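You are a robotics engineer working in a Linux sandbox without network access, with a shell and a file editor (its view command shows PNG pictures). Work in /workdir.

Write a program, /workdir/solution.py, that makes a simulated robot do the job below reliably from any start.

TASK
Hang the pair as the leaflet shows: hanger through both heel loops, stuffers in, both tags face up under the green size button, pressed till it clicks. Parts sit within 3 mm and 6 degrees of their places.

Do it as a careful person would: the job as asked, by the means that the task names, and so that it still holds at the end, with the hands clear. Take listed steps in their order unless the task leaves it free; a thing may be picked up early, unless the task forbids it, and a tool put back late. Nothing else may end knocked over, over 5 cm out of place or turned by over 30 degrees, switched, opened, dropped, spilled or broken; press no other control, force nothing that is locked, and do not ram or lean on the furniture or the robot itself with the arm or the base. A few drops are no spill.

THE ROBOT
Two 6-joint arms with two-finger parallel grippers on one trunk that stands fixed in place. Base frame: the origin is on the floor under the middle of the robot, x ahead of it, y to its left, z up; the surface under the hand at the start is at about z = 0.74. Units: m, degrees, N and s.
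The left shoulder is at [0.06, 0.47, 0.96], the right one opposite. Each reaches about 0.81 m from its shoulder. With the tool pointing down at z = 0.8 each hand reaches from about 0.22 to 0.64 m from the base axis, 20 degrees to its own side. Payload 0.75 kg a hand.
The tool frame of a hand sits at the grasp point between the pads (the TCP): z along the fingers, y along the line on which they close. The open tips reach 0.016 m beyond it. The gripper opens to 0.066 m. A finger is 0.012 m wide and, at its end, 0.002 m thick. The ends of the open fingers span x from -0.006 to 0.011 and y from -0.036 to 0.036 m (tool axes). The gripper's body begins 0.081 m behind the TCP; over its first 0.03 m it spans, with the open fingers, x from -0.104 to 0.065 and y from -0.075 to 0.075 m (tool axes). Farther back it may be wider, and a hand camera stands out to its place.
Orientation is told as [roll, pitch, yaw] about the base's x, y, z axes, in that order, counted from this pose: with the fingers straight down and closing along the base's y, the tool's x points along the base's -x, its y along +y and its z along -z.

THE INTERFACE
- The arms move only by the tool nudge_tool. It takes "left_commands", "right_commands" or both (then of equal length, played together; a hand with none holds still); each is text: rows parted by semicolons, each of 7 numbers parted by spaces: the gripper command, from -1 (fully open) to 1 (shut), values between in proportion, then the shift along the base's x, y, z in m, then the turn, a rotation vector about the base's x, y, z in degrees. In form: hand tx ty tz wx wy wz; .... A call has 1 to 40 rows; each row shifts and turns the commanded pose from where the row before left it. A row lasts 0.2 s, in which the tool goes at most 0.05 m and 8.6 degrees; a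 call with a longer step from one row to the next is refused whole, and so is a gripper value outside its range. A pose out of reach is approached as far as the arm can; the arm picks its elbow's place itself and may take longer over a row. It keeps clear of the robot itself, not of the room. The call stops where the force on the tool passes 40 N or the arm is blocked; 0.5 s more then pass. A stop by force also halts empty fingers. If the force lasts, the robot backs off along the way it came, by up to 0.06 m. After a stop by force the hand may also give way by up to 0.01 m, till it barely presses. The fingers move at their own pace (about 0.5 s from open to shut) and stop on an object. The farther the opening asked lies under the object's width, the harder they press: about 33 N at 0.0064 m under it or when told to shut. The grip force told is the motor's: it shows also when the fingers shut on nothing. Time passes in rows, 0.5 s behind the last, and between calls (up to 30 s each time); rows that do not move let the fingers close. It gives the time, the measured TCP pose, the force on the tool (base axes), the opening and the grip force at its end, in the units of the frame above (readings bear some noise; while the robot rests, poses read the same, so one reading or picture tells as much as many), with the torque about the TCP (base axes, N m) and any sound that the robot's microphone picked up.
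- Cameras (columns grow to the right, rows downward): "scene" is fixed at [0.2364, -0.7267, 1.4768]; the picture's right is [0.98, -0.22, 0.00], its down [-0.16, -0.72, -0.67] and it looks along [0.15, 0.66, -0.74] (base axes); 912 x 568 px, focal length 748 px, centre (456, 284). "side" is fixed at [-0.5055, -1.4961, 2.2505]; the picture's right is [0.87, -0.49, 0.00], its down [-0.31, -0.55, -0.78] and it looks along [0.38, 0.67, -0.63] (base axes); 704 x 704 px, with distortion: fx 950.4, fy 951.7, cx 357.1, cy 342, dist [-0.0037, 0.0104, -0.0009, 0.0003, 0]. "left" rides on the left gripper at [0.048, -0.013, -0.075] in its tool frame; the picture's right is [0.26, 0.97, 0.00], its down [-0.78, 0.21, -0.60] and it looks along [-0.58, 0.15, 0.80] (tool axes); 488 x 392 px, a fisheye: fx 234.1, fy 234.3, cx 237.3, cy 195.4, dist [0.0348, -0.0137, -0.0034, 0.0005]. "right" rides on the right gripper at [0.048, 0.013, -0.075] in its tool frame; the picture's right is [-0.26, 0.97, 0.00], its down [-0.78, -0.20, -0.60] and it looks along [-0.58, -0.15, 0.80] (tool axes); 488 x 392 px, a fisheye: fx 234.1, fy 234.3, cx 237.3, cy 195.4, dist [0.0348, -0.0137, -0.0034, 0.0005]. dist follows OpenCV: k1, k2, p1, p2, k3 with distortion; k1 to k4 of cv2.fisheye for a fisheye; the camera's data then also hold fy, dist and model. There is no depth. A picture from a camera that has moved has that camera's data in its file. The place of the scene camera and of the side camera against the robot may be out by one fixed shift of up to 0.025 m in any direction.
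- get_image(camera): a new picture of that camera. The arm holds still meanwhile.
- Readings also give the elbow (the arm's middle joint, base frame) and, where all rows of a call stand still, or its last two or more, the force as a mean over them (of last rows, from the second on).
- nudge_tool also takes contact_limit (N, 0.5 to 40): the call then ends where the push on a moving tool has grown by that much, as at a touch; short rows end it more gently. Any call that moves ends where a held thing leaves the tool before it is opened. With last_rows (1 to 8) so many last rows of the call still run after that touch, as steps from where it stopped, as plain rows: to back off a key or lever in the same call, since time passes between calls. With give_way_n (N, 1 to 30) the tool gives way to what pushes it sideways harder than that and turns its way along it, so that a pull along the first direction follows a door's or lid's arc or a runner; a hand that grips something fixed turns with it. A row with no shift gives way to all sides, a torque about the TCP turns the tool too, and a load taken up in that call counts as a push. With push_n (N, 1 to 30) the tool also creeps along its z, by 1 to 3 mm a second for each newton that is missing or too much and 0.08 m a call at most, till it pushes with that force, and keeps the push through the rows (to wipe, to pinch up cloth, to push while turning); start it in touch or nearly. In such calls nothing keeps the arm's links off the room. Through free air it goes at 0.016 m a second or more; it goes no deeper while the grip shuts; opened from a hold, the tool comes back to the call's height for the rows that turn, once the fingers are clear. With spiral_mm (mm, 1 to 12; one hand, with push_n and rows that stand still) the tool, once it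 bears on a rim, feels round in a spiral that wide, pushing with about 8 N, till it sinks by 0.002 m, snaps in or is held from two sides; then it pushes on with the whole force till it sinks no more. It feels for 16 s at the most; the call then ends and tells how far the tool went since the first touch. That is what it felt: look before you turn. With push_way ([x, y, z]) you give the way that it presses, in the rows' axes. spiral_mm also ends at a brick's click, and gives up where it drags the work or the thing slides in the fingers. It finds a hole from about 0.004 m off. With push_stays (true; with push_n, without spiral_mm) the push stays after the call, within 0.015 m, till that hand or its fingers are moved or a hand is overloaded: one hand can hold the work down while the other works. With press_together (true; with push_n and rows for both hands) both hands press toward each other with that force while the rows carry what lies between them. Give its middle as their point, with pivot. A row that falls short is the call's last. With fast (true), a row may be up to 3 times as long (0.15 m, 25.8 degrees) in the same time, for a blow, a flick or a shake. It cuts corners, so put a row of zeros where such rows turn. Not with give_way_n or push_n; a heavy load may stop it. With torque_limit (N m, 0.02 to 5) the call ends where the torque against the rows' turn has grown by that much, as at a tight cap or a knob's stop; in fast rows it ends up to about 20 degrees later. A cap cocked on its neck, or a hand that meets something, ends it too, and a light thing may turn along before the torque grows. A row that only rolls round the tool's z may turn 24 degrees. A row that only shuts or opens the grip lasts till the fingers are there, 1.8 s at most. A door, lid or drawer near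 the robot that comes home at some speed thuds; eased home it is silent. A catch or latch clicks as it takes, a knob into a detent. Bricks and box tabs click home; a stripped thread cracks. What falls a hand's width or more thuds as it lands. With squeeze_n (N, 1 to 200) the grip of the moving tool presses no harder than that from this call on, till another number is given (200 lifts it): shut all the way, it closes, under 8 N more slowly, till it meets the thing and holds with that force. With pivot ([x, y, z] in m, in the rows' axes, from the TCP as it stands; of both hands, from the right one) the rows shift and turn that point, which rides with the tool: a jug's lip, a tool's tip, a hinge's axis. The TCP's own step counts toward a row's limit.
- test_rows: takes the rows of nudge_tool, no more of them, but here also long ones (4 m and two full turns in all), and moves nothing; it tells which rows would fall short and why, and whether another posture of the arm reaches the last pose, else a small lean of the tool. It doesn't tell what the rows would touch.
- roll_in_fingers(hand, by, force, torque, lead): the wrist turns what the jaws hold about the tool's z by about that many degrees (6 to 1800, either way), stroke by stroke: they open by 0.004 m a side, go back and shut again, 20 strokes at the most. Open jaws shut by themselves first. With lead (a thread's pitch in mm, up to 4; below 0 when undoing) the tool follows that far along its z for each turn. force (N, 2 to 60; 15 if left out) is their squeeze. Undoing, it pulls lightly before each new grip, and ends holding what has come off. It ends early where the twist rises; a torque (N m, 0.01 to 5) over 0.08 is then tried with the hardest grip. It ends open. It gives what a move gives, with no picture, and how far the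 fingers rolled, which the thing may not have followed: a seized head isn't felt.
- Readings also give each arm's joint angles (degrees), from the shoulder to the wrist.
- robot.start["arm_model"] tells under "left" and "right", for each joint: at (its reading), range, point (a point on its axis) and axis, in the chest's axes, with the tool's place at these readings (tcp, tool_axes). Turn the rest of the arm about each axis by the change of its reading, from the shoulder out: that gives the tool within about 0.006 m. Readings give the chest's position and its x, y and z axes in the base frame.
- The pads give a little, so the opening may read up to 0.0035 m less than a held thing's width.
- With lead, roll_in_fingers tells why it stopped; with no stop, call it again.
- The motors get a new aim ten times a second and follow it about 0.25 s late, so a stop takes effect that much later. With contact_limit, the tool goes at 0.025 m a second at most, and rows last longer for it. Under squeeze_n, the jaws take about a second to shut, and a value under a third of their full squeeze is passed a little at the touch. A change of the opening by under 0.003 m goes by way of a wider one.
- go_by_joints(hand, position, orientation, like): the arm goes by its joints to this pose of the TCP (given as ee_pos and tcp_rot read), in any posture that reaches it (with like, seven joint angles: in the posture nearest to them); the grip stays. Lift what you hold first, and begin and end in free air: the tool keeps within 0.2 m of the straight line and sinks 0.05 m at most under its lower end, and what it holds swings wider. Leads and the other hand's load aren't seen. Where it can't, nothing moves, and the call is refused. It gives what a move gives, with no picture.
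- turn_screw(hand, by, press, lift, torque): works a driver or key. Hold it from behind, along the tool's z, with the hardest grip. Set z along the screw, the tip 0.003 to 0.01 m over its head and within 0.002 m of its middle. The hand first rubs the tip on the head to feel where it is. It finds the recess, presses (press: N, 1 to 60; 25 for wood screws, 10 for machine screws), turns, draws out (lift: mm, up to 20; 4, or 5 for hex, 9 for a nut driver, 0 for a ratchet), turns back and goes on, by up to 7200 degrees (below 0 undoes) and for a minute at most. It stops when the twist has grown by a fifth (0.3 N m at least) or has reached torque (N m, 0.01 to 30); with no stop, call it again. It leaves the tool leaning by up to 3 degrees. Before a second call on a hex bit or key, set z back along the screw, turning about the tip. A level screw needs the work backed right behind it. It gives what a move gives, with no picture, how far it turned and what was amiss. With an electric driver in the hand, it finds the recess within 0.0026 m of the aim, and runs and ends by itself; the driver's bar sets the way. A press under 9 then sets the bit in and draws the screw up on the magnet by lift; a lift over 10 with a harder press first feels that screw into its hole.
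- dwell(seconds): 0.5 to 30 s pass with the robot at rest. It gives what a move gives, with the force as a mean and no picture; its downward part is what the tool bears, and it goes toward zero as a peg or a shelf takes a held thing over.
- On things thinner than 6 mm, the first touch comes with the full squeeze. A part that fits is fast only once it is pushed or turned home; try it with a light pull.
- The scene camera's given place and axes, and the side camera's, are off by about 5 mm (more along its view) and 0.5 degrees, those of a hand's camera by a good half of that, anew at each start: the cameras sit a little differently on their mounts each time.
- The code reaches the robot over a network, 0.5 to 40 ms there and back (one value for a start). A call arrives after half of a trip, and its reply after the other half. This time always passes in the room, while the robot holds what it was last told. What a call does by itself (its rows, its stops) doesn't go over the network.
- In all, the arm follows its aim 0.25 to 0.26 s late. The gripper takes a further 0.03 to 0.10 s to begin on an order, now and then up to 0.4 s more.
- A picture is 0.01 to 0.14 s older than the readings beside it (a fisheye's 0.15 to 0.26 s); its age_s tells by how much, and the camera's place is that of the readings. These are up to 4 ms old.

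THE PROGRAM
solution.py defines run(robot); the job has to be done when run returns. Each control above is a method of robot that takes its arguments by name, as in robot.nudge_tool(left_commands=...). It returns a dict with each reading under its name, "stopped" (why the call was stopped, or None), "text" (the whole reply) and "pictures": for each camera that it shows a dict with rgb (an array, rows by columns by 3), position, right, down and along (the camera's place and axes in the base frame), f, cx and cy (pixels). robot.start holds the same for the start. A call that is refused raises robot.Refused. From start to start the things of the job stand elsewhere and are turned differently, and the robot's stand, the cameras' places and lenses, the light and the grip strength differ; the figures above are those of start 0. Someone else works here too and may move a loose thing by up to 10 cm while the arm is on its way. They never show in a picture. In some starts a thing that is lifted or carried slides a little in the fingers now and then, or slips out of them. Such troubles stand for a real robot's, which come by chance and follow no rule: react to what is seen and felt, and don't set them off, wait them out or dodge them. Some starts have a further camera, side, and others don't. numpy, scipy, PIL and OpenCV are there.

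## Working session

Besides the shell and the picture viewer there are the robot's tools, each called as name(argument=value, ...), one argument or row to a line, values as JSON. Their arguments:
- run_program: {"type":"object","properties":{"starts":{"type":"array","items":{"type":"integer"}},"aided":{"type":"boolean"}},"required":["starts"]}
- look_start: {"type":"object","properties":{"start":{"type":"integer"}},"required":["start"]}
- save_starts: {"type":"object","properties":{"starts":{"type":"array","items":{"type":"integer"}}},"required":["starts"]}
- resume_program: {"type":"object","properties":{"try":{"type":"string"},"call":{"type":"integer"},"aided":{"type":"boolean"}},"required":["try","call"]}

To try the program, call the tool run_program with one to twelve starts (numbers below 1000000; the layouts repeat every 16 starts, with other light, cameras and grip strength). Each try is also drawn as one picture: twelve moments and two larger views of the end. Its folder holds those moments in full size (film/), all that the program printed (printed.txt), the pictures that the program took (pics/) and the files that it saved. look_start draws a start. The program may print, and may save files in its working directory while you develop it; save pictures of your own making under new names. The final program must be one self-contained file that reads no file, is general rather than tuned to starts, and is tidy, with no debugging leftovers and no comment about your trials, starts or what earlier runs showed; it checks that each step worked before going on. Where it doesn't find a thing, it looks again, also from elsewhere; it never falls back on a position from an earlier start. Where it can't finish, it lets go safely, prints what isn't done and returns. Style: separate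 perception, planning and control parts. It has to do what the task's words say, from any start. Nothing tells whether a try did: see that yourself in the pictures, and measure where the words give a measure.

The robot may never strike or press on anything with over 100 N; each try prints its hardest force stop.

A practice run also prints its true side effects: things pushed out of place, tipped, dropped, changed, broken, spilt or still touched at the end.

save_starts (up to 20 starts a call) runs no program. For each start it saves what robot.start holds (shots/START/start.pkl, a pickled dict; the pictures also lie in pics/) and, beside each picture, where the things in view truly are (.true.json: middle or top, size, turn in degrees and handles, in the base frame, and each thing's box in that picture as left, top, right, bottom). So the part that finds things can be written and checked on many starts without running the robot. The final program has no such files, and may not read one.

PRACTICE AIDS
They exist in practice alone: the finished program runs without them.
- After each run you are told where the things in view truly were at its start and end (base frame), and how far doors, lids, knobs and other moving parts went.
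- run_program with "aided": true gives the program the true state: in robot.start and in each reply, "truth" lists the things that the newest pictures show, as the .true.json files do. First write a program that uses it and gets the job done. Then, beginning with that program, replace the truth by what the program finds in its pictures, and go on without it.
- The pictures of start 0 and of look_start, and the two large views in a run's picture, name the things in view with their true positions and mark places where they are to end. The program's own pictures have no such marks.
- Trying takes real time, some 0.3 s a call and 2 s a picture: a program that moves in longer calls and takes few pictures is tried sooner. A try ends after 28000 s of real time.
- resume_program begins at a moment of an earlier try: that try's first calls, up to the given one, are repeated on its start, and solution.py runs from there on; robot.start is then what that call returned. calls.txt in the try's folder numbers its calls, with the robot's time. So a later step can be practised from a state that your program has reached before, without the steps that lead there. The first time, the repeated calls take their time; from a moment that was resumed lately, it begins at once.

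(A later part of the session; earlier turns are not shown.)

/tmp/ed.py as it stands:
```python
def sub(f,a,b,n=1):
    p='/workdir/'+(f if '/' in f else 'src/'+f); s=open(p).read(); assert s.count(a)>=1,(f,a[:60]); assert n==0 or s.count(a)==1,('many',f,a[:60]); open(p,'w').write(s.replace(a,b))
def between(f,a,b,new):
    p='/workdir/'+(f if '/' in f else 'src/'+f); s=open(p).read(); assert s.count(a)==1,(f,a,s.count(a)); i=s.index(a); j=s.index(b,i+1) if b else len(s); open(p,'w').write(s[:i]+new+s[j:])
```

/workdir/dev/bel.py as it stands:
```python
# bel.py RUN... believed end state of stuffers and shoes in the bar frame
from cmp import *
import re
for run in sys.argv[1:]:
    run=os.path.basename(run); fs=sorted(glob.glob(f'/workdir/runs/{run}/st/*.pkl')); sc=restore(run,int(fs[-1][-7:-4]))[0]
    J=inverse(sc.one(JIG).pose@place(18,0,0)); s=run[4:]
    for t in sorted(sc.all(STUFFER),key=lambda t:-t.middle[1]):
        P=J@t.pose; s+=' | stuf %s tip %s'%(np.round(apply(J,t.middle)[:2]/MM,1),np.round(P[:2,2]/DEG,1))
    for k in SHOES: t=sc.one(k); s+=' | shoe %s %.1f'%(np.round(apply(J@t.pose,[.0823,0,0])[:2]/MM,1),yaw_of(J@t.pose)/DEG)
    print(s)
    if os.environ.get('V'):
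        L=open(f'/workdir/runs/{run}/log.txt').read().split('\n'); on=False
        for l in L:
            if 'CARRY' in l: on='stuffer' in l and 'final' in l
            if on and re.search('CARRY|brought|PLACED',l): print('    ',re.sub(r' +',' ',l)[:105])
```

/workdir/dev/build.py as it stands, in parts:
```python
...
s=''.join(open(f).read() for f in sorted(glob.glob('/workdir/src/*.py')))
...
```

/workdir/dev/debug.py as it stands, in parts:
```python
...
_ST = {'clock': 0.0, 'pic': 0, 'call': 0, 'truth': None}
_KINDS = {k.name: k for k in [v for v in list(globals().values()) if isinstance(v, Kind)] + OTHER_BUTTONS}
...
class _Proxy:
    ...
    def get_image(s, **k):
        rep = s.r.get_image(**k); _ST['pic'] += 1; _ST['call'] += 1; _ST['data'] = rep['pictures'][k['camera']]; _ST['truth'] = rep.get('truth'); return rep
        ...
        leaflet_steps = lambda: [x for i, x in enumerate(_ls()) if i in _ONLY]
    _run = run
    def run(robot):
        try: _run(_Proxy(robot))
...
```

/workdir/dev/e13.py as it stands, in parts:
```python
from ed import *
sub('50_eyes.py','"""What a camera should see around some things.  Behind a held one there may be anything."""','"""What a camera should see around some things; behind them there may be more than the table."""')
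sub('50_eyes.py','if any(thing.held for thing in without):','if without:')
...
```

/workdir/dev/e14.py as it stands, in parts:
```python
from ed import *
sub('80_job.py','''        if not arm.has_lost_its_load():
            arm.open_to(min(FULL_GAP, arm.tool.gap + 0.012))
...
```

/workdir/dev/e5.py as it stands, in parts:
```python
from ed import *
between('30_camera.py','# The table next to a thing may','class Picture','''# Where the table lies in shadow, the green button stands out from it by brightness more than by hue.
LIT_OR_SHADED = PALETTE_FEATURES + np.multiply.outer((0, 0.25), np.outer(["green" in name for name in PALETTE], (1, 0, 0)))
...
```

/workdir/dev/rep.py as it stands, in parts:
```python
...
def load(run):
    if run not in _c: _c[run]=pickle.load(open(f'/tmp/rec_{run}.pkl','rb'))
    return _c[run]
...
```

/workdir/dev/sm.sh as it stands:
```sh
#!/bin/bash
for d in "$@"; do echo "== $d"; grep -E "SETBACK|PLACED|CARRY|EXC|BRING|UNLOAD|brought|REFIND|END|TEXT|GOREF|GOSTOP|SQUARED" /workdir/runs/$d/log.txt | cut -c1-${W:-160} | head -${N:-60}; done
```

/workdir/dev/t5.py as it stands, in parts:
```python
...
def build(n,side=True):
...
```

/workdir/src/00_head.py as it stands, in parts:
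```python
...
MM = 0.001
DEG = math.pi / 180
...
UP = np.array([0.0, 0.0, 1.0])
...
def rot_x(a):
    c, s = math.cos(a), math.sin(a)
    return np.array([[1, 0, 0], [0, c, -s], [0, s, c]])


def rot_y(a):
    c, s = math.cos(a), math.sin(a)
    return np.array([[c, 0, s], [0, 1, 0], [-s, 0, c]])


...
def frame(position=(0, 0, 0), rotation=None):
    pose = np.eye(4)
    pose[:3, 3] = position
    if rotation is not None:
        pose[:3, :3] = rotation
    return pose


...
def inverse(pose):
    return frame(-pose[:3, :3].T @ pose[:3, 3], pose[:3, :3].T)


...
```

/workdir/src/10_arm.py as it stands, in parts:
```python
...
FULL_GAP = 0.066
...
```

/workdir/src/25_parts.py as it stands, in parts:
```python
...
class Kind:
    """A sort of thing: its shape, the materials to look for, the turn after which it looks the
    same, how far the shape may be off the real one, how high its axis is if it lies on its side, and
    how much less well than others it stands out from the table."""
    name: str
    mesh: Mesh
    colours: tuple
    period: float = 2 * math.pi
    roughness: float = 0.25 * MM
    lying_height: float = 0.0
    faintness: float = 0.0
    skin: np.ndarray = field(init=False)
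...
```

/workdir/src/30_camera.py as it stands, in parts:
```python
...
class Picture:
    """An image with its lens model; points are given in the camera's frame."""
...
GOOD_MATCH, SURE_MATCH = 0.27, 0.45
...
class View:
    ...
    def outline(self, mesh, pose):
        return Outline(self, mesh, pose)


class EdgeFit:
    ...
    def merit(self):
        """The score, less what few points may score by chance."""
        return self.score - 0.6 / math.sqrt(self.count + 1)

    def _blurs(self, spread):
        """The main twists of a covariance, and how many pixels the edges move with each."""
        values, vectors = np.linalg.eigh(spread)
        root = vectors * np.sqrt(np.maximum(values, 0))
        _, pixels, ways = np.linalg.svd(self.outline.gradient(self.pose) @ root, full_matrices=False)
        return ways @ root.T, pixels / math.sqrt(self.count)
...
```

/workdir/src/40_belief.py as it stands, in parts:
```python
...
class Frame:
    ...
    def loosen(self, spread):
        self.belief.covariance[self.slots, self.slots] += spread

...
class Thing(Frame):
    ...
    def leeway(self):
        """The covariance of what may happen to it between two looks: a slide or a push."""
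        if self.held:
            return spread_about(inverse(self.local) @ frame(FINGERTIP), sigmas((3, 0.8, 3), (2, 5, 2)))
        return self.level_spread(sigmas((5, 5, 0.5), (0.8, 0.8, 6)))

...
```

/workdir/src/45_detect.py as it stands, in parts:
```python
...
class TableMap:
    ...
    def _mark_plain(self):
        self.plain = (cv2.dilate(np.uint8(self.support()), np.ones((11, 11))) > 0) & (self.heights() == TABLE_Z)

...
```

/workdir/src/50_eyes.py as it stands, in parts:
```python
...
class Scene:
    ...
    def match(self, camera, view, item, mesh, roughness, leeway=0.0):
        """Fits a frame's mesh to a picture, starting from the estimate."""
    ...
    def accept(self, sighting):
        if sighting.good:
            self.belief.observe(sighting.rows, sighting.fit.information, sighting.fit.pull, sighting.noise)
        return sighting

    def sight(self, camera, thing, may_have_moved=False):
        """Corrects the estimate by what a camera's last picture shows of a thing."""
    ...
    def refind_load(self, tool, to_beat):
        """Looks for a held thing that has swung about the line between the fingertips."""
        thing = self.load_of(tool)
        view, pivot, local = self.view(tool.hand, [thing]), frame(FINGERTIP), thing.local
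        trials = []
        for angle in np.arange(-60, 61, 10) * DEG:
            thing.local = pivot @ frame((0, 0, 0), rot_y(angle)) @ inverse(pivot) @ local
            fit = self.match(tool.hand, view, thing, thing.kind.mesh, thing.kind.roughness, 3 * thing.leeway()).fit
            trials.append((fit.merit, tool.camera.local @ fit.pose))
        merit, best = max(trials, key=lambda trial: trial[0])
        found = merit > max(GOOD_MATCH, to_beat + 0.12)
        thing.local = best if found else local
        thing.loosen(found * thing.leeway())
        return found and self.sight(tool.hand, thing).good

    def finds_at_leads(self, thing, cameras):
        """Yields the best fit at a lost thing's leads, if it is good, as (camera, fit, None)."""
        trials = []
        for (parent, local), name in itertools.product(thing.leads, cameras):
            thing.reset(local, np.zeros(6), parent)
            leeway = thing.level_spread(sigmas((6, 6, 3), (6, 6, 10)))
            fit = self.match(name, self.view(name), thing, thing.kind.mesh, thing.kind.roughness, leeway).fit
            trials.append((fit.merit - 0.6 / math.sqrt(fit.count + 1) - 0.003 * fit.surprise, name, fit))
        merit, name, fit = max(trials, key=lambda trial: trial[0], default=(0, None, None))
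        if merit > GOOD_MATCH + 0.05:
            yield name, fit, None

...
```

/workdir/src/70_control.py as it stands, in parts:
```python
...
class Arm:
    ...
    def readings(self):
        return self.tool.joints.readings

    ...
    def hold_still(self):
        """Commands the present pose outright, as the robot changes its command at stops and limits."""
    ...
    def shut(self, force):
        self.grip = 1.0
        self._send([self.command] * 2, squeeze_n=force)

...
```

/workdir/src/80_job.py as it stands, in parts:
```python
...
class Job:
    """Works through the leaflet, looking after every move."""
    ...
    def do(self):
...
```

```bash
cd /workdir; cat src/70_control.py; grep -n "lying_height" src/*.py dev/*.py; cat dev/build.py; sed -n 320,332p runs/037_start1045/calls.txt | cut -c1-150
```

```text
# ======================================================================================
# Control: the arms
# ======================================================================================

class Setback(Exception):
    """A move did not turn out as planned; the job looks again and tries anew."""


class Surprise(Setback):
    """Things do not lie as the plan took them to."""


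class Slip(Setback):
    """A held part is no longer where it should be in the fingers."""


@dataclass
class Focus:
    """What counts in a move: a spot in the tool frame, and turns as they show this far from it."""
    spot: np.ndarray
    size: float = 36 * MM

    def weights(self, pose):
        """Turns a twist of the tool at this pose into the errors that count; height counts less."""
        return np.r_[1, 1, 0.55, [self.size] * 3][:, None] * lever(pose[:3, :3] @ self.spot)


ON_FINGERTIPS = Focus(FINGERTIP)


class Arm:
    """Moves one arm.  Its joints sag and stick: each follows only while its command leads it by
    more than a dead band, whose edges are modelled and then trimmed by the readings.  At rest
    the command lies in the middle of the band, where the joint does not creep."""

    GIVE = np.array([0.35, 0.165, 0.12, 0.6, 0.6, 0.6]) * DEG
    STICKING = np.array([0.13, 0.55, 0.36, 0.08, 0.12, 0.08]) * DEG
    STICKING_BY_LOAD = np.array([0, 0.07, 0, 0, 0, 0]) * DEG
    LEARNING = np.array([0.15, 0.45, 0.3, 0.15, 0.15, 0.15])
    SCATTER = np.array([0.03, 0.1, 0.15, 0.03, 0.03, 0.03]) * DEG
    WIGGLE = np.array([0, 0.7, 0, 0, 0, 0]) * DEG
    OUT_OF_STEP = 0.6 * DEG

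    def __init__(self, robot, scene, hand):
        self.robot, self.scene, self.hand, self.tool = robot, scene, hand, scene.tools[hand]
        self.command, self.trim = self.readings.copy(), np.zeros((2, 6))
        self.posture = list(robot.start[hand + "_joint angles"])
        self.grip, self.held_gap = -1.0, 0.0

    @property
    def readings(self):
        return self.tool.joints.readings

    def _command_for(self, readings, way):
        """At the edge of the band for joints that move this way, in its middle for those that rest."""
        torques = self.tool.linkage.weight_torques(readings)
        sticking = self.STICKING + self.STICKING_BY_LOAD * np.abs(torques)
        low, high = self.trim + (-sticking, sticking)
        return readings - self.GIVE * torques + (high + low) / 2 + way * (high - low) / 2

    def _call(self, control, **arguments):
        """Makes a call and takes in its readings.  Returns what went wrong, or None."""
        try:
            reply = control(**arguments)
        except self.robot.Refused as refusal:
            return str(refusal)
        self.scene.listen(reply["text"])
        self.posture = list(reply[self.hand + "_joint angles"])
        for hand, tool in self.scene.tools.items():
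            tool.read(read_pose(reply, hand))
            tool.gap = reply[hand + "_finger_gap"]
        return reply["stopped"]

    def hold_still(self):
        """Commands the present pose outright, as the robot changes its command at stops and limits."""
        command = self._command_for(self.readings, 0)
        pose = self.tool.linkage.forward(command)
        angles = Rotation.from_matrix(pose[:3, :3] @ TOOL_DOWN).as_euler("xyz", degrees=True)
        if not self._call(self.robot.go_by_joints, hand=self.hand, position=pose[:3, 3].tolist(),
                          orientation=angles.tolist(), like=self.posture):
            self.command = command

    def _send(self, commands, **options):
        """Sends joint commands as rows of tool motion."""
        rows, pose = [], self.tool.linkage.forward(self.command)
        for command in commands:
            twist = twist_between(pose, self.tool.linkage.forward(command))
            pose = twisted(pose, twist)
            parts = max(1, math.ceil(max(np.linalg.norm(twist[:3]) / 0.048, np.linalg.norm(twist[3:]) / (8.4 * DEG))))
            numbers = np.r_[self.grip, twist[:3] / parts, twist[3:] / parts / DEG]
            rows += [" ".join("%.6f" % number for number in numbers)] * parts
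        self.command = commands[-1]
        for first in range(0, len(rows), 40):
            text = "; ".join(rows[first:first + 40])
            trouble = self._call(self.robot.nudge_tool, **{self.hand + "_commands": text}, **options)
            if trouble:
                self.command = self.readings
                self.hold_still()
                raise Setback("the %s arm was stopped: %s" % (self.hand, trouble))

    def follow(self, path, learn=True):
        """Leads the joints along a path of readings.  Learning is for moves in free air."""
        aim, way, commands = self.readings, np.zeros(6), []
        for target in path:
            step = target - aim
            moves = np.abs(step) > np.where(step * way > 0, 0, 0.02 * DEG)
            way = np.where(moves, np.sign(step), way)
            if not commands and len(path) > 1:
                commands.append(self._command_for(aim, 0.8 * way))
            aim = np.where(moves, target, aim)
            commands.append(self._command_for(aim, way))
        # The robot passes over very small steps; a wiggle within the shoulder's band makes it take them.
        pause = [commands[-1]] * (len(path) == 1) + [commands[-1] - self.WIGGLE * (way[1] == 0)]
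        self._send(commands + pause + [self._command_for(aim, 0)])
        if learn:
            error = aim - self.readings
            share = np.where([way < 0, way > 0], 1, np.where(self.STICKING > 0.3 * DEG, 0.3 * np.abs(way), 1))
            self.trim += self.LEARNING * share * np.clip(error, -self.OUT_OF_STEP, self.OUT_OF_STEP)
            self.trim = np.clip(self.trim, -1.2 * DEG, 1.2 * DEG)
            if np.abs(error).max() > self.OUT_OF_STEP or len(path) > 12:
                self.hold_still()

    def _fine_step(self, target, focus):
        """The joint step that best reaches the target.  The shoulder and the elbow move
        inexactly, so they stay put where the others can do without them."""
        jacobian = focus.weights(self.tool.pose) @ self.tool.linkage.jacobian(self.readings)
        error = jacobian @ (target - self.readings)
        doubt = (self.SCATTER * np.linalg.norm(jacobian, axis=0)) ** 2
        options = []
        for shoulder, elbow in itertools.product((0, 1), repeat=2):
            free = np.array([1, shoulder, elbow, 1, 1, 1])
            step = np.linalg.lstsq(jacobian * free, error, rcond=1e-9)[0] * free
            options.append((np.sum((error - jacobian @ step) ** 2) + doubt @ free, step))
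        return min(options, key=lambda option: option[0])[1]

    def distance_to(self, pose, focus=ON_FINGERTIPS):
        return np.linalg.norm(focus.weights(self.tool.pose) @ twist_between(self.tool.pose, pose))

    def reach(self, pose, tolerance, focus=ON_FINGERTIPS, tries=6, learn=True):
        """Goes straight to a pose and works off what the soft joints leave.  Returns False if
        something holds the hand back."""
        if joint_room(self.tool.readings_for(pose)) < min(-9 * DEG, joint_room(self.readings) - 3 * DEG):
            raise Setback("a pose is out of the %s arm's reach" % self.hand)
        distance, stalls = self.distance_to(pose, focus), 0
        for _ in range(tries):
            if distance < tolerance or stalls == 2:
                break
            if distance > 5 * MM:
                self.follow(straight_path(self.tool, self.tool.pose, pose, 8 * MM), learn)
            else:
                self.follow([self.readings + self._fine_step(self.tool.readings_for(pose), focus)], learn)
            before, distance = distance, self.distance_to(pose, focus)
            stalls = stalls + 1 if distance > max(3 * MM, 0.5 * before) else 0
        return stalls < 2

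    def travel(self, pose):
        """Goes to a pose over whatever is in between."""
        path = free_path(self.scene, self.tool, pose)
        if path is None:
            raise Setback("the %s hand has no free path" % self.hand)
        self.follow(path)

    def rise(self, height):
        """Goes up, drawing in where the arm is at its limit."""
        readings = self.tool.readings_for(raised(self.tool.pose, height))
        top = self.tool.pose_at(np.clip(readings, JOINT_LOW - 8 * DEG, JOINT_HIGH + 6 * DEG))
        self.follow(straight_path(self.tool, self.tool.pose, top, 12 * MM))

    def push_down(self, force):
        """Bears down on the fingertips with about that force, without pushing sideways."""
        wrench = np.r_[-force * UP, np.cross(self.tool.pose[:3, :3] @ FINGERTIP, -force * UP)]
        bend = self.GIVE * (self.tool.linkage.jacobian(self.readings).T @ wrench)
        goal = self._command_for(self.readings, np.clip(bend / (0.3 * DEG), -1, 1)) + bend
        self._send([(self.command + goal) / 2, goal])

    def open_to(self, gap):
        self.grip = 1 - 2 * gap / FULL_GAP
        self._send([self.command])

    def shut(self, force):
        self.grip = 1.0
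        self._send([self.command] * 2, squeeze_n=force)

    def has_lost_its_load(self):
        return self.tool.gap < self.held_gap - max(2.5 * MM, 0.2 * self.held_gap)


src/25_parts.py:141:    lying_height: float = 0.0
src/25_parts.py:156:        lying = frame(self.lying_height * UP, rot_x(math.pi / 2)), math.pi
src/25_parts.py:157:        return [(np.eye(4), self.period)] + [lying] * (self.lying_height > 0)
src/25_parts.py:172:STUFFER = Kind("stuffer", stuffer_mesh(), ("pulp",), period=math.pi, lying_height=15.4 * MM)
src/25_parts.py:174:              lying_height=9.3 * MM, faintness=0.11)
dev/p1.py:84:sub('25_parts.py','    lying_height: float = 0.0\n','    lying_height: float = 0.0\n    faintness: float = 0.0\n')
dev/p1.py:85:sub('25_parts.py','''BUTTON = Kind("green button", button_mesh("green", "lit green"), ("green", "lit green"), period=ROUND, lying_height=9.3 * MM)''','''BUTTON = Kind("green button", button_mesh("green", "lit green"), ("green", "lit green"), period=ROUND,
dev/p1.py:86:              lying_height=9.3 * MM, faintness=0.11)''')
import glob,sys
s=''.join(open(f).read() for f in sorted(glob.glob('/workdir/src/*.py')))
if 'final' not in sys.argv: s+=open('/workdir/dev/debug.py').read()
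for a in sys.argv[1:]:
    if a.startswith('only='): s=s.replace('_ONLY = None','_ONLY = [%s]'%a[5:])
    if a.startswith('drop='): s=s.replace('_DROP = []','_DROP = %r'%a[5:].split(','))
open('/workdir/solution.py','w').write(s); compile(s,'solution.py','exec'); print(len(s.split('\n')),'lines')
320 436.1 s nudge_tool
321 436.1 s get_image
322 437.6 s nudge_tool
323 437.6 s get_image
324 438.7 s nudge_tool
325 440.4 s nudge_tool
326 440.4 s get_image
327 440.6 s get_image
328 440.7 s get_image
329 440.9 s get_image
330 452.6 s nudge_tool
331 452.6 s get_image
332 460.8 s nudge_tool
```

```bash
cd /workdir; cp -r src bak/src_0745; cd dev; cat > p20.py <<'E'
from ed import *
sub('25_parts.py','''    same, how far the shape may be off the real one, how high its axis is if it lies on its side, and
    how much less well than others it stands out from the table."""''','''    same, how far the shape may be off the real one, how high its axis is if it lies on its broad or
    on its narrow side, and how much less well than others it stands out from the table."""''')
sub('25_parts.py','    lying_height: float = 0.0\n','    lying_heights: tuple = ()\n')
sub('25_parts.py','''        lying = frame(self.lying_height * UP, rot_x(math.pi / 2)), math.pi
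        return [(np.eye(4), self.period)] + [lying] * (self.lying_height > 0)
''','''        lying = [frame(height * UP, turn(math.pi / 2)) for height, turn in zip(self.lying_heights, (rot_x, rot_y))]
        return [(np.eye(4), self.period)] + [(stance, math.pi) for stance in lying]
''')
sub('25_parts.py','lying_height=15.4 * MM','lying_heights=(15.4 * MM, 19.8 * MM)')
sub('25_parts.py','lying_height=9.3 * MM','lying_heights=(9.3 * MM,)')
sub('30_camera.py','''        return self.score - 0.6 / math.sqrt(self.count + 1)
''','''        return self.score - 0.6 / math.sqrt(self.count + 1)

    @property
    def support(self):
        """How far the match of all its points together lies above chance."""
        return (self.score - 0.25) * math.sqrt(self.count)
''')
sub('50_eyes.py','''    @property
    def hidden(self):''','''    @property
    def convincing(self):
        """Good, and better than a wrong pose could match by half of its outline."""
        return self.good and self.fit.merit + self.faintness > 0.33

    @property
    def hidden(self):''')
between('50_eyes.py','        trials = []\n        for angle in np.arange(-60','    def finds_at_leads','''        fits = []
        for angle in np.arange(-60, 61, 10) * DEG:
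            thing.local = pivot @ frame((0, 0, 0), rot_y(angle)) @ inverse(pivot) @ local
            fits.append(self.match(tool.hand, view, thing, thing.kind.mesh, thing.kind.roughness,
                                   3 * thing.leeway()).fit)
        best = max(fits, key=lambda fit: fit.support)
        found = best.support > 2 and best.merit > max(GOOD_MATCH, to_beat + 0.12)
        thing.local = tool.camera.local @ best.pose if found else local
        if found:
            thing.loosen(thing.leeway())
            self.sight(tool.hand, thing)
        return found

''')
sub('80_job.py','''            if sighting.good:
                return
            arm.shut(''','''            if sighting.convincing:
                return
            arm.shut(''')
E
cat ed.py; python p20.py; sed -n '/def refind_load/,/def finds_at_leads/p' ../src/50_eyes.py
```

```text
def sub(f,a,b,n=1):
    p='/workdir/'+(f if '/' in f else 'src/'+f); s=open(p).read(); assert s.count(a)>=1,(f,a[:60]); assert n==0 or s.count(a)==1,('many',f,a[:60]); open(p,'w').write(s.replace(a,b))
def between(f,a,b,new):
    p='/workdir/'+(f if '/' in f else 'src/'+f); s=open(p).read(); assert s.count(a)==1,(f,a,s.count(a)); i=s.index(a); j=s.index(b,i+1) if b else len(s); open(p,'w').write(s[:i]+new+s[j:])
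    def refind_load(self, tool, to_beat):
        """Looks for a held thing that has swung about the line between the fingertips."""
        thing = self.load_of(tool)
        view, pivot, local = self.view(tool.hand, [thing]), frame(FINGERTIP), thing.local
        fits = []
        for angle in np.arange(-60, 61, 10) * DEG:
            thing.local = pivot @ frame((0, 0, 0), rot_y(angle)) @ inverse(pivot) @ local
            fits.append(self.match(tool.hand, view, thing, thing.kind.mesh, thing.kind.roughness,
                                   3 * thing.leeway()).fit)
        best = max(fits, key=lambda fit: fit.support)
        found = best.support > 2 and best.merit > max(GOOD_MATCH, to_beat + 0.12)
        thing.local = tool.camera.local @ best.pose if found else local
        if found:
            thing.loosen(thing.leeway())
            self.sight(tool.hand, thing)
        return found

    def finds_at_leads(self, thing, cameras):
```

```bash
cd /workdir/dev; cat > p21.py <<'E'
from ed import *
sub('dev/debug.py','''    _run = run
''','''    if _RESUME:
        def run(robot):
            st = _pk.load(open('/workdir/runs/%s/st/%03d.pkl' % _RESUME, 'rb'))['after']
            rep = robot.r.get_image(camera='scene'); start = dict(rep); start['pictures'] = {c: robot.r.get_image(camera=c)['pictures'][c] for c in st['cams']}
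            robot.start = start; _ST['clock'] = rep['clock']; _ST['last'] = rep
            job = Job(robot); sc = job.scene; fr = sc.belief.frames
            for f, x in zip(fr, st['frames']):
                for k, v in x.items():
                    if k == 'parent': f.parent = None if v is None else fr[v]
                    elif k == 'kind':
                        if v: f.kind = _KINDS[v]
                    else: setattr(f, k, v)
            sc.belief.covariance = st['cov'].copy(); a = sc.table.bare; un = lambda b: np.unpackbits(b)[:a.size].reshape(a.shape)
            sc.table.bare = un(st['bare']).astype(bool); sc.table.strange = [(e, un(c)) for e, c in st['strange']]; sc.table._mark_plain()
            for c in st['cams']: sc.pictures[c] = Picture(start['pictures'][c])
            for arm in job.arms.values(): arm.command = arm.readings.copy(); arm.grip = 1 - 2 * arm.tool.gap / FULL_GAP; arm.hold_still()
            for t in sc.things:
                if not t.found and t.parent is None: t.leads = [(None, t.local)]
            job.survey = lambda: None
            job.do()
    _run = run
''')
sub('dev/debug.py','_DROP = []\n','_DROP = []\n_RESUME = None\n')
sub('dev/build.py',"    if a.startswith('drop=')","    if a.startswith('resume='): s=s.replace('_RESUME = None','_RESUME = (%r, %s)'%tuple(a[7:].split(':')))\n    if a.startswith('drop=')")
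E
python p21.py; python build.py; python redisc.py 037_start1045 2>&1 | cut -c1-200 | head -20; for x in $(cat /tmp/rt.txt); do :; done
```

```text
3040 lines
037_start1045 137.8 left shoe ['right', 'scene', 'side'] was True [ 611. -300.  740.] 175 0 now True [ 611. -300.  740.] 175 0
037_start1045 440.4 stuffer ['left', 'scene', 'side'] was True [358.  73. 740.] 75 0 now True [354.  53. 760.] -63 90
037_start1045 464.2 stuffer ['left', 'scene', 'side'] was True [357.  73. 740.] 74 0 now True [354.  53. 760.] -24 90
037_start1045 485.8 stuffer ['left', 'scene', 'side'] was True [357.  73. 740.] 62 0 now True [354.  53. 760.] -21 90
037_start1045 515.0 stuffer ['left', 'scene', 'side'] was True [357.  73. 740.] 74 0 now True [354.  53. 760.] -38 90
037_start1045 536.2 stuffer ['left', 'scene', 'side'] was True [399.   4. 832.] 118 88 now True [355.  53. 760.] 72 90
037_start1045 563.6 stuffer ['scene', 'side', 'right'] was True [357.  73. 740.] 73 0 now True [354.  54. 760.] -30 90
037_start1045 591.5 stuffer ['left', 'scene', 'side'] was True [357.  73. 740.] 68 0 now True [354.  53. 760.] 34 90
037_start1045 620.1 stuffer ['left', 'scene', 'side'] was True [376. 183. 762.] 86 94 now True [354.  53. 760.] -18 90
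037_start1045 648.8 stuffer ['scene', 'side', 'left'] was True [361.  98. 740.] 106 0 now True [354.  54. 760.] -42 90
037_start1045 676.6 stuffer ['left', 'scene', 'side'] was True [360. 101. 750.] 97 7 now True [354.  53. 760.] -16 90
037_start1045 711.6 stuffer ['left', 'scene', 'side'] was True [357.  73. 740.] 65 0 now True [354.  52. 760.] 69 90
037_start1045 759.3 stuffer ['left', 'scene', 'side'] was True [361.  95. 735.] 84 11 now True [354.  52. 760.] 32 90
037_start1045 797.3 stuffer ['scene', 'side', 'left'] was True [356.  99. 727.] 87 16 now True [354.  54. 760.] -18 90
```

```bash
cd /workdir; cat src/00_head.py; sed -n '/^def reach_estimate/,/^class Carry/p' src/60_plan.py; grep -n "yaw_of" src/*.py
```

```text
"""Hang a pair of trainers on a studded hanger, as the leaflet shows.

The file has four parts: models (arm, parts), perception (edge fitting into one Gaussian
estimate of arms, cameras and things), planning (grasps, relays, paths) and control (moves,
visual servoing, the steps of the job).  Lengths are in metres and angles in radians, except
in the shapes of the parts (millimetres) and where a name or comment says degrees.
"""
import os

os.environ.setdefault("OMP_NUM_THREADS", "1")
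os.environ.setdefault("OPENBLAS_NUM_THREADS", "1")

import collections
import itertools
import math
import re
from dataclasses import dataclass, field, replace

import cv2
import numpy as np
from scipy.spatial import ConvexHull
from scipy.spatial.transform import Rotation

MM = 0.001
DEG = math.pi / 180
TABLE_Z = 0.74
HANDS = ("left", "right")
UP = np.array([0.0, 0.0, 1.0])


# ======================================================================================
# Geometry
# ======================================================================================

def rot(vector):
    """Rotation matrix of a rotation vector."""
    return cv2.Rodrigues(np.asarray(vector, float))[0]


def rotvec(matrix):
    return Rotation.from_matrix(matrix).as_rotvec()


def rot_x(a):
    c, s = math.cos(a), math.sin(a)
    return np.array([[1, 0, 0], [0, c, -s], [0, s, c]])


def rot_y(a):
    c, s = math.cos(a), math.sin(a)
    return np.array([[c, 0, s], [0, 1, 0], [-s, 0, c]])


def rot_z(a):
    c, s = math.cos(a), math.sin(a)
    return np.array([[c, -s, 0], [s, c, 0], [0, 0, 1]])


def frame(position=(0, 0, 0), rotation=None):
    pose = np.eye(4)
    pose[:3, 3] = position
    if rotation is not None:
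        pose[:3, :3] = rotation
    return pose


def flat(x, y, z=0.0, yaw=0.0):
    """A level pose."""
    return frame((x, y, z), rot_z(yaw))


def inverse(pose):
    return frame(-pose[:3, :3].T @ pose[:3, 3], pose[:3, :3].T)


def apply(pose, points):
    return np.asarray(points) @ pose[:3, :3].T + pose[:3, 3]


def shifted(pose, shift):
    return frame(pose[:3, 3] + shift, pose[:3, :3])


def raised(pose, height):
    return shifted(pose, UP * height)


def twisted(pose, twist):
    """The pose shifted by twist[:3] and turned about its own origin by twist[3:]."""
    return frame(pose[:3, 3] + twist[:3], rot(twist[3:]) @ pose[:3, :3])


def settled(pose, stance):
    """The pose tipped by the least turn, and set as high, to lie as the stance does."""
    up = pose[:3, :3] @ stance[2, :3]
    axis = np.cross(up, UP)
    tip = rot(unit(axis) * math.atan2(np.linalg.norm(axis), up[2]))
    return frame((*pose[:2, 3], stance[2, 3]), tip @ pose[:3, :3])


def twist_between(start, end):
    return np.r_[end[:3, 3] - start[:3, 3], rotvec(end[:3, :3] @ start[:3, :3].T)]


def yaw_of(pose):
    return math.atan2(pose[1, 0], pose[0, 0])


def tilt_of(pose):
    return math.acos(min(1.0, max(-1.0, pose[2, 2])))


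def wrap(angle, period=2 * math.pi):
    return (angle + period / 2) % period - period / 2


def unit(vectors):
    return vectors / (np.linalg.norm(vectors, axis=-1, keepdims=True) + 1e-12)


def skew(v):
    return np.array([[0, -v[2], v[1]], [v[2], 0, -v[0]], [-v[1], v[0], 0]])


def lever(offset):
    """Maps a twist about one point to the same motion told about a point `offset` away."""
    matrix = np.eye(6)
    matrix[:3, 3:] = -skew(offset)
    return matrix


def orthonormal(matrix):
    u, _, vt = np.linalg.svd(matrix)
    return u @ vt


def reach_estimate(tool, kind, places, costs):
    """For each place of a part, the least of these costs of its grasps together with that of reaching
    the place; by a sample of the grasps."""
    usable = np.argsort(costs)[:np.isfinite(costs).sum()]
    usable = usable[np.unique(np.geomspace(1, len(usable) + 1e-6, 50).astype(int)) - 1] if len(usable) else usable
    hands = np.array([grasp.pose for grasp in GRASPS[kind]])[usable]
    return (reach_cost(tool, places[:, None] @ hands) + costs[usable]).min(axis=1, initial=np.inf)


# ======================================================================================
# Planning: where the parts go, and how they get there
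# ======================================================================================

@dataclass
class Goal:
    """A part's place on a base (None for the room), and the shifts from it, in the base's axes,
    by way of which the part comes in."""
    base: Thing
    local: np.ndarray
    approach: np.ndarray = field(default_factory=lambda: np.array([(0, 0, 20), (0, 0, 4)]) * MM)

    @property
    def pose(self):
        return self.local if self.base is None else self.base.pose @ self.local

    def off(self, shift):
        """The pose moved by a shift in the base's axes."""
        return shifted(self.pose, shift if self.base is None else self.base.pose[:3, :3] @ shift)

    def track(self):
        """The poses that the part passes at its lowest."""
        entry = self.approach[0] * (1, 1, 0)
        return [self.off(share * entry) for share in ((1, 0.5, 0) if entry.any() else (0,))]

    def variants(self, kind):
        """The same place with the part turned in each way that makes no difference."""
        count = min(24, round(2 * math.pi / kind.period))
        return [Goal(self.base, self.local @ flat(0, 0, 0, 2 * math.pi * k / count), self.approach)
                for k in range(count)]

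    def fixed_to(self, base):
        """The same place, told on another base."""
        return replace(self, base=base, local=inverse(base.pose) @ self.pose)

    def shift_of(self, thing):
        """How far a thing, or a shoe's loop, is shifted from the place; in the base's axes."""
        spot = HEEL_LOOP * (thing.kind in SHOES)
        return self.local[:3, :3] @ (apply(inverse(self.pose) @ thing.pose, spot) - spot)

    def leg_of(self, thing):
        """The index of the last shift that a thing on its way in has passed, or the number of shifts
        if it is seated or has gone too far.  None if it is not on its way in."""
        shift, beyond = self.shift_of(thing), -0.6 * self.approach[0] * (1, 1, 0)
        corners = np.vstack([self.approach, np.zeros(3), beyond])
        starts, legs = corners[:-1], np.diff(corners, axis=0)
        shares = np.clip(np.sum((shift - starts) * legs, axis=1) / (np.sum(legs * legs, axis=1) + 1e-12), 0, 1)
        aside = np.linalg.norm(starts + shares[:, None] * legs - shift, axis=1)
        if self.base is None or aside.min() > 9 * MM or max(self.miss(thing)[1:]) > 45 * DEG:
            return None
        if np.linalg.norm(shift) > 8 * MM:
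            return max(1, np.argmin(aside))
        return len(self.approach) - (not shift[2] < 4 * MM < self.approach[-1, 2])

    def offset(self, thing):
        """Where a thing's middle is, from where it should be."""
        return thing.middle - apply(self.pose, thing.kind.mesh.centre)

    def miss(self, thing):
        """How far a thing is from the place: its middle's distance, its turn and its tilt."""
        error = inverse(self.pose) @ thing.pose
        return np.linalg.norm(self.offset(thing)), abs(wrap(yaw_of(error), thing.kind.period)), tilt_of(error)


@dataclass(eq=False)
class Step:
    """A step of the leaflet: a kind of part, its place on the jig, the step that it rests on, and the
    shifts in millimetres by way of which it comes in."""
    kind: Kind
    on_jig: np.ndarray
    base: "Step"
    approach: np.ndarray
    thing: Thing = None
    tries: int = 0
    corrections: int = 0

    def is_within(self, scene, millimetres):
        """Whether its part sits within that distance, and twice as many degrees, of its place; the button
        must have clicked."""
        if self.thing is None or not self.thing.found:
            return False
        if self.kind is BUTTON:
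            return scene.latched
        distance, turn, tilt = self.goal(scene).miss(self.thing)
        return distance < millimetres * MM and max(turn, tilt) < 2 * millimetres * DEG

    def planned_goal(self, scene):
        return Goal(scene.one(JIG), self.on_jig, self.approach * MM)

    def goal(self, scene):
        """The place as it follows from where the base truly lies.  The tags keep square to the jig
        though the hanger has play on its pins; a stuffer makes up for half of what its shoe is off."""
        planned = self.planned_goal(scene)
        if self.base is None:
            return planned
        base, local = self.base.thing, inverse(self.base.on_jig) @ self.on_jig
        shares = (0, 0, 0, 0, 0, 1) if base.kind is HANGER else (0.5, 0.5, 0, 0, 0, 0)
        local = twisted(local, shares * twist_between(local, inverse(base.pose) @ planned.pose))
        return Goal(base, local, planned.approach)


def leaflet_steps():
    def from_above(*heights):
        return np.outer(heights, UP)

    hanger = Step(HANGER, place(0, 0, 70), None, from_above(36, 14))
    threading = np.array([(2.3, 30, 82), (2.3, 30, 30), (2.3, 29, 1), (2.3, 14, 1), (2.1, 0, 1)])
    shoes = [Step(kind, place(18, 42.7 * side, 0), None, threading * (1, side, 1))
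             for kind, side in zip(SHOES, (1, -1))]
    stuffing = np.array([(1, -1.5, 76), (1, -1.5, 56), (0.7, -0.2, 10)])
    stuffers = [Step(STUFFER, shoe.on_jig @ place(46.5, 0.5 * side, 23.3) @ frame((0, 0, 0), rot_y(1.6 * DEG)), shoe,
                     stuffing * (1, side, 1)) for shoe, side in zip(shoes, (1, -1))]
    return [hanger, *shoes, *stuffers,
            Step(KRAFT_TAG, place(-28.1, 0, 74, -90), hanger, from_above(38, 20)),
            Step(BARCODE_TAG, place(-28.1, 0, 75, 90), hanger, from_above(38, 19)),
            Step(BUTTON, place(-28.1, 0, 76), hanger, from_above(36, 17))]


@dataclass
class Carry:
src/00_head.py:105:def yaw_of(pose):
src/40_belief.py:199:        self.local = settled(self.local, stance @ flat(0, 0, 0, yaw_of(inverse(stance) @ self.local)))
src/50_eyes.py:186:            thing.reset(flat(*thing.pose[:2, 3], TABLE_Z, yaw_of(thing.pose)), np.zeros(6))
src/60_plan.py:360:        return np.linalg.norm(self.offset(thing)), abs(wrap(yaw_of(error), thing.kind.period)), tilt_of(error)
src/60_plan.py:494:                cost = costs[index] + 0.1 * abs(wrap(yaw_of(variant.pose) - yaw_of(start)))
src/80_job.py:299:            turn = yaw_of(inverse(self.scene.one(JIG).pose) @ hanger.pose)
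```

```bash
cd /workdir; python dev/build.py resume=037_start1045:121
```

```text
3040 lines
```

resume_program(
  try="037_start1045",
  call=331,
)

```text
start 1045: the program ran to its end; ended at 453 s after 5 calls; force stops 0; side effects: none; picture: runs/038_start1045/film.png
truly, at the start (base frame, m): studded hanger middle [0.407, 0.347, 0.771], turned -97.0 degrees; kraft tag middle [0.403, 0.247, 0.763], turned -97.0 degrees; barcode tag middle [0.395, 0.183, 0.763], turned -97.0 degrees; light blue trainer middle [0.515, -0.291, 0.782], turned 85.0 degrees; pulp stuffer middle [0.439, -0.129, 0.772], turned 74.0 degrees; light blue trainer middle [0.656, 0.035, 0.782], turned -61.0 degrees; pulp stuffer middle [0.445, -0.192, 0.772], turned -86.0 degrees; green size button middle [0.506, -0.124, 0.748], turned -66.0 degrees; shoe strap middle [0.506, -0.291, 0.802], turned to -0.0 degrees (shut 0.0, open 110.0); tag rest middle [0.408, 0.282, 0.751], turned -97.0 degrees; shoe strap middle [0.665, 0.04, 0.802], turned to -0.0 degrees (shut 0.0, open 110.0)
truly, at the end (base frame, m): studded hanger middle [0.456, -0.001, 0.819], turned -88.0 degrees; kraft tag middle [0.403, 0.247, 0.763], turned -97.0 degrees; barcode tag middle [0.395, 0.183, 0.763], turned -97.0 degrees; light blue trainer middle [0.582, 0.042, 0.782], turned -92.0 degrees; pulp stuffer middle [0.349, 0.087, 0.76], turned -3.0 degrees; light blue trainer middle [0.583, -0.039, 0.782], turned -84.0 degrees; pulp stuffer middle [0.445, -0.192, 0.772], turned -86.0 degrees; green size button middle [0.506, -0.124, 0.748], turned -66.0 degrees; tag rest middle [0.408, 0.282, 0.751], turned -97.0 degrees; shoe strap middle [0.591, 0.042, 0.802], turned to -0.0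 degrees (shut 0.0, open 110.0); shoe strap middle [0.592, -0.038, 0.802], turned to -0.0 degrees (shut 0.0, open 110.0); yellow size button middle [0.57, 0.27, 0.748], turned -90.0 degrees; red size button middle [0.61, 0.33, 0.748], turned -90.0 degrees
truly, parts that move: shoe strap turns from 0 (shut) to 110 (open) degrees: -0 at the start, -0 to -0 on the way, -0 at the end; shoe strap turns from 0 (shut) to 110 (open) degrees: -0 at the start, -0 to -0 on the way, -0 at the end; shoe strap turns from 0 (shut) to 110 (open) degrees: -0 at the start, -0 to -0 on the way, -0 at the end; shoe strap turns from 0 (shut) to 110 (open) degrees: -0 at the start, -0 to -0 on the way, -0 at the end; shoe strap turns from 0 (shut) to 110 (open) degrees: -0 at the start, -0 to -0 on the way, -0 at the end; shoe strap turns from 0 (shut) to 110 (open) degrees: -0 at the start, -0 to -0 on the way, -0 at the end; shoe strap turns from 0 (shut) to 110 (open) degrees: -0 at the start, -0 to -0 on the way, -0 at the end; shoe strap turns from 0 (shut) to 110 (open) degrees: -0 at the start, -0 to -0 on the way, -0 at the end
recent call last):
  File "solution.py", line 3037, in run
    try: _run(_Proxy(robot))
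         ~~~~^^^^^^^^^^^^^^^
  File "solution.py", line 3019, in run
    robot.start = start; _ST['clock'] = rep['clock']; _ST['last'] = rep
                                        ~~~^^^^^^^^^
KeyError: 'clock'
```

```bash
cd /workdir; sed -i "s/rep = robot.r.get_image(camera='scene'); start = dict(rep)/rep = robot.r.dwell(seconds=0.5); start = dict(rep)/" dev/debug.py; python dev/build.py resume=037_start1045:121
```

```text
3040 lines
```

resume_program(
  try="037_start1045",
  call=331,
)

```text
start 1045: the program ran to its end; ended at 818 s after 274 calls; force stops 0; side effects: none; picture: runs/039_start1045/film.png
truly, at the start (base frame, m): studded hanger middle [0.407, 0.347, 0.771], turned -97.0 degrees; kraft tag middle [0.403, 0.247, 0.763], turned -97.0 degrees; barcode tag middle [0.395, 0.183, 0.763], turned -97.0 degrees; light blue trainer middle [0.515, -0.291, 0.782], turned 85.0 degrees; pulp stuffer middle [0.439, -0.129, 0.772], turned 74.0 degrees; light blue trainer middle [0.656, 0.035, 0.782], turned -61.0 degrees; pulp stuffer middle [0.445, -0.192, 0.772], turned -86.0 degrees; green size button middle [0.506, -0.124, 0.748], turned -66.0 degrees; shoe strap middle [0.506, -0.291, 0.802], turned to -0.0 degrees (shut 0.0, open 110.0); tag rest middle [0.408, 0.282, 0.751], turned -97.0 degrees; shoe strap middle [0.665, 0.04, 0.802], turned to -0.0 degrees (shut 0.0, open 110.0)
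truly, at the end (base frame, m): studded hanger middle [0.455, 0.0, 0.819], turned -90.0 degrees; kraft tag middle [0.454, 0.02, 0.815], turned 179.0 degrees; barcode tag middle [0.454, -0.021, 0.816], turned 0.0 degrees; light blue trainer middle [0.581, 0.044, 0.782], turned -93.0 degrees; pulp stuffer middle [0.547, 0.047, 0.795], turned -89.0 degrees; light blue trainer middle [0.583, -0.043, 0.782], turned -89.0 degrees; pulp stuffer middle [0.548, -0.044, 0.795], turned -93.0 degrees; green size button middle [0.453, 0.0, 0.825], turned -77.0 degrees; tag rest middle [0.408, 0.282, 0.751], turned -97.0 degrees
truly, parts that move: shoe strap turns from 0 (shut) to 110 (open) degrees: -0 at the start, -0 to -0 on the way, -0 at the end; shoe strap turns from 0 (shut) to 110 (open) degrees: -0 at the start, -0 to -0 on the way, -0 at the end; shoe strap turns from 0 (shut) to 110 (open) degrees: -0 at the start, -0 to -0 on the way, -0 at the end; shoe strap turns from 0 (shut) to 110 (open) degrees: -0 at the start, -0 to -0 on the way, -0 at the end; shoe strap turns from 0 (shut) to 110 (open) degrees: -0 at the start, -0 to -0 on the way, -0 at the end; shoe strap turns from 0 (shut) to 110 (open) degrees: -0 at the start, -0 to -0 on the way, -0 at the end; shoe strap turns from 0 (shut) to 110 (open) degrees: -0 at the start, -0 to -0 on the way, -0 at the end; shoe strap turns from 0 (shut) to 110 (open) degrees: -0 at the start, -0 to -0 on the way, -0 at the end
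The pair is hung.
```

```bash
cd /workdir; dev/sm.sh 039_start1045 | cut -c1-200; cd dev; python bel.py 039_start1045
```

```text
== 039_start1045
 455.9 CARRY stuffer left final tip [ 0.  0. 52.] lean 45c roll 0 cost 5.6 from [358.  73. 740.] 75 to [554.  37. 763.] 178 call 3
 462.6 SETBACK stuffer : the hand's camera does not make out the stuffer
 468.5 CARRY stuffer left aside tip [ 0.  0. 52.] lean 45b roll 0 cost 3.9 from [355.  54. 760.] 69 to [360. 100. 740.] -90 call 16
 471.8   ENDS stuffer False
 499.7   brought stuffer 4.1 mm 0.8 0.1 deg [1.01 0.21 3.94] el 117
 502.6 PLACED stuffer 1.1 mm 1.9 0.4 deg [ 1.26 -0.04  0.21]
 502.6 CARRY stuffer left final tip [ 0.  0. 52.] lean 45c roll 0 cost 5.5 from [360.  99. 740.] -92 to [554.  37. 763.] -2 call 44
 546.4   REFIND False
 546.4   brought stuffer 2.6 mm 0.3 0.3 deg [-0.31 -1.13  2.43] el 59
 553.0   brought stuffer 7.7 mm 0.2 0.6 deg [ 1.12 -2.89  7.13] el 58
 563.6   REFIND False
 563.6   brought stuffer 3.6 mm 0.3 0.5 deg [0.86 0.01 3.51] el 59
 567.3 PLACED stuffer 2.1 mm 2.3 1.8 deg [ 0.63  1.02 -0.4 ]
 567.3 CARRY stuffer right final tip [ 0.  0. 52.] lean 40c roll 0 cost 5.5 from [ 448. -197.  740.] 11 to [552. -50. 763.] 1 call 93
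 616.0   brought stuffer 6.2 mm 0.6 1.1 deg [0.28 1.17 6.  ] el 57
 623.0   brought stuffer 3.6 mm 0.1 0.1 deg [-0.02  0.87  3.48] el 59
 626.0 PLACED stuffer 1.2 mm 2.2 1.6 deg [-0.99  0.27 -0.31]
 626.0 CARRY kraft tag left final tip [-36.   0.  -3.] lean 20b roll 0 cost 4.2 from [434. 240. 762.] -8 to [461.  -6. 814.] -91 call 140
 680.5   brought kraft tag 1.8 mm 1.4 0.3 deg [0.4  0.52 1.81] el 67
 683.3 PLACED kraft tag 0.6 mm 1.6 0.4 deg [0.49 0.33 0.29]
 683.3 CARRY right shoe right final tip [48.  0. 48.] lean 30c roll 5 cost 7.5 from [507. -52. 740.] 4 to [506. -49. 740.] -1 call 178
 712.6   brought right shoe 1.7 mm 0.2 0.3 deg [ 0.69 -0.5   1.8 ] el 53
 716.5 PLACED right shoe 2.1 mm 0.2 0.3 deg [ 2.19 -1.01 -0.57]
 716.5 CARRY barcode tag left final tip [-41.   0.  -3.] lean 35c roll 0 cost 8.2 from [424. 176. 762.] -8 to [461.  -6. 815.] 89 call 198
 759.9   brought barcode tag 1.3 mm 0.3 0.8 deg [-0.4   0.49  1.39] el 53
 762.8 PLACED barcode tag 0.9 mm 0.3 0.1 deg [-0.66 -0.02  0.57]
 762.8 CARRY green button right final tip [0. 0. 7.] lean 25c roll 0 cost 1.8 from [ 510. -129.  740.] -2 to [461.  -6. 816.] -16 call 228
 801.8    TEXT None ['heard: snap']
 805.8   brought green button 1.5 mm 0.0 0.3 deg [-0.33 -0.43  1.45] el 69
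 807.9   SQUARED -0.1
 811.2 PLACED green button 0.4 mm 0.0 0.4 deg [-0.13  0.11  0.33]
 818.0 END cpu 33 pics 95 calls 269 rss ['288896']
start1045 | stuf [47.9 46.9] tip [3.  2.8] | stuf [ 47.3 -43.9] tip [ 3.9 -2.8] | shoe [81.5 42.6] -3.3 | shoe [ 83.3 -42.4] 0.5
```

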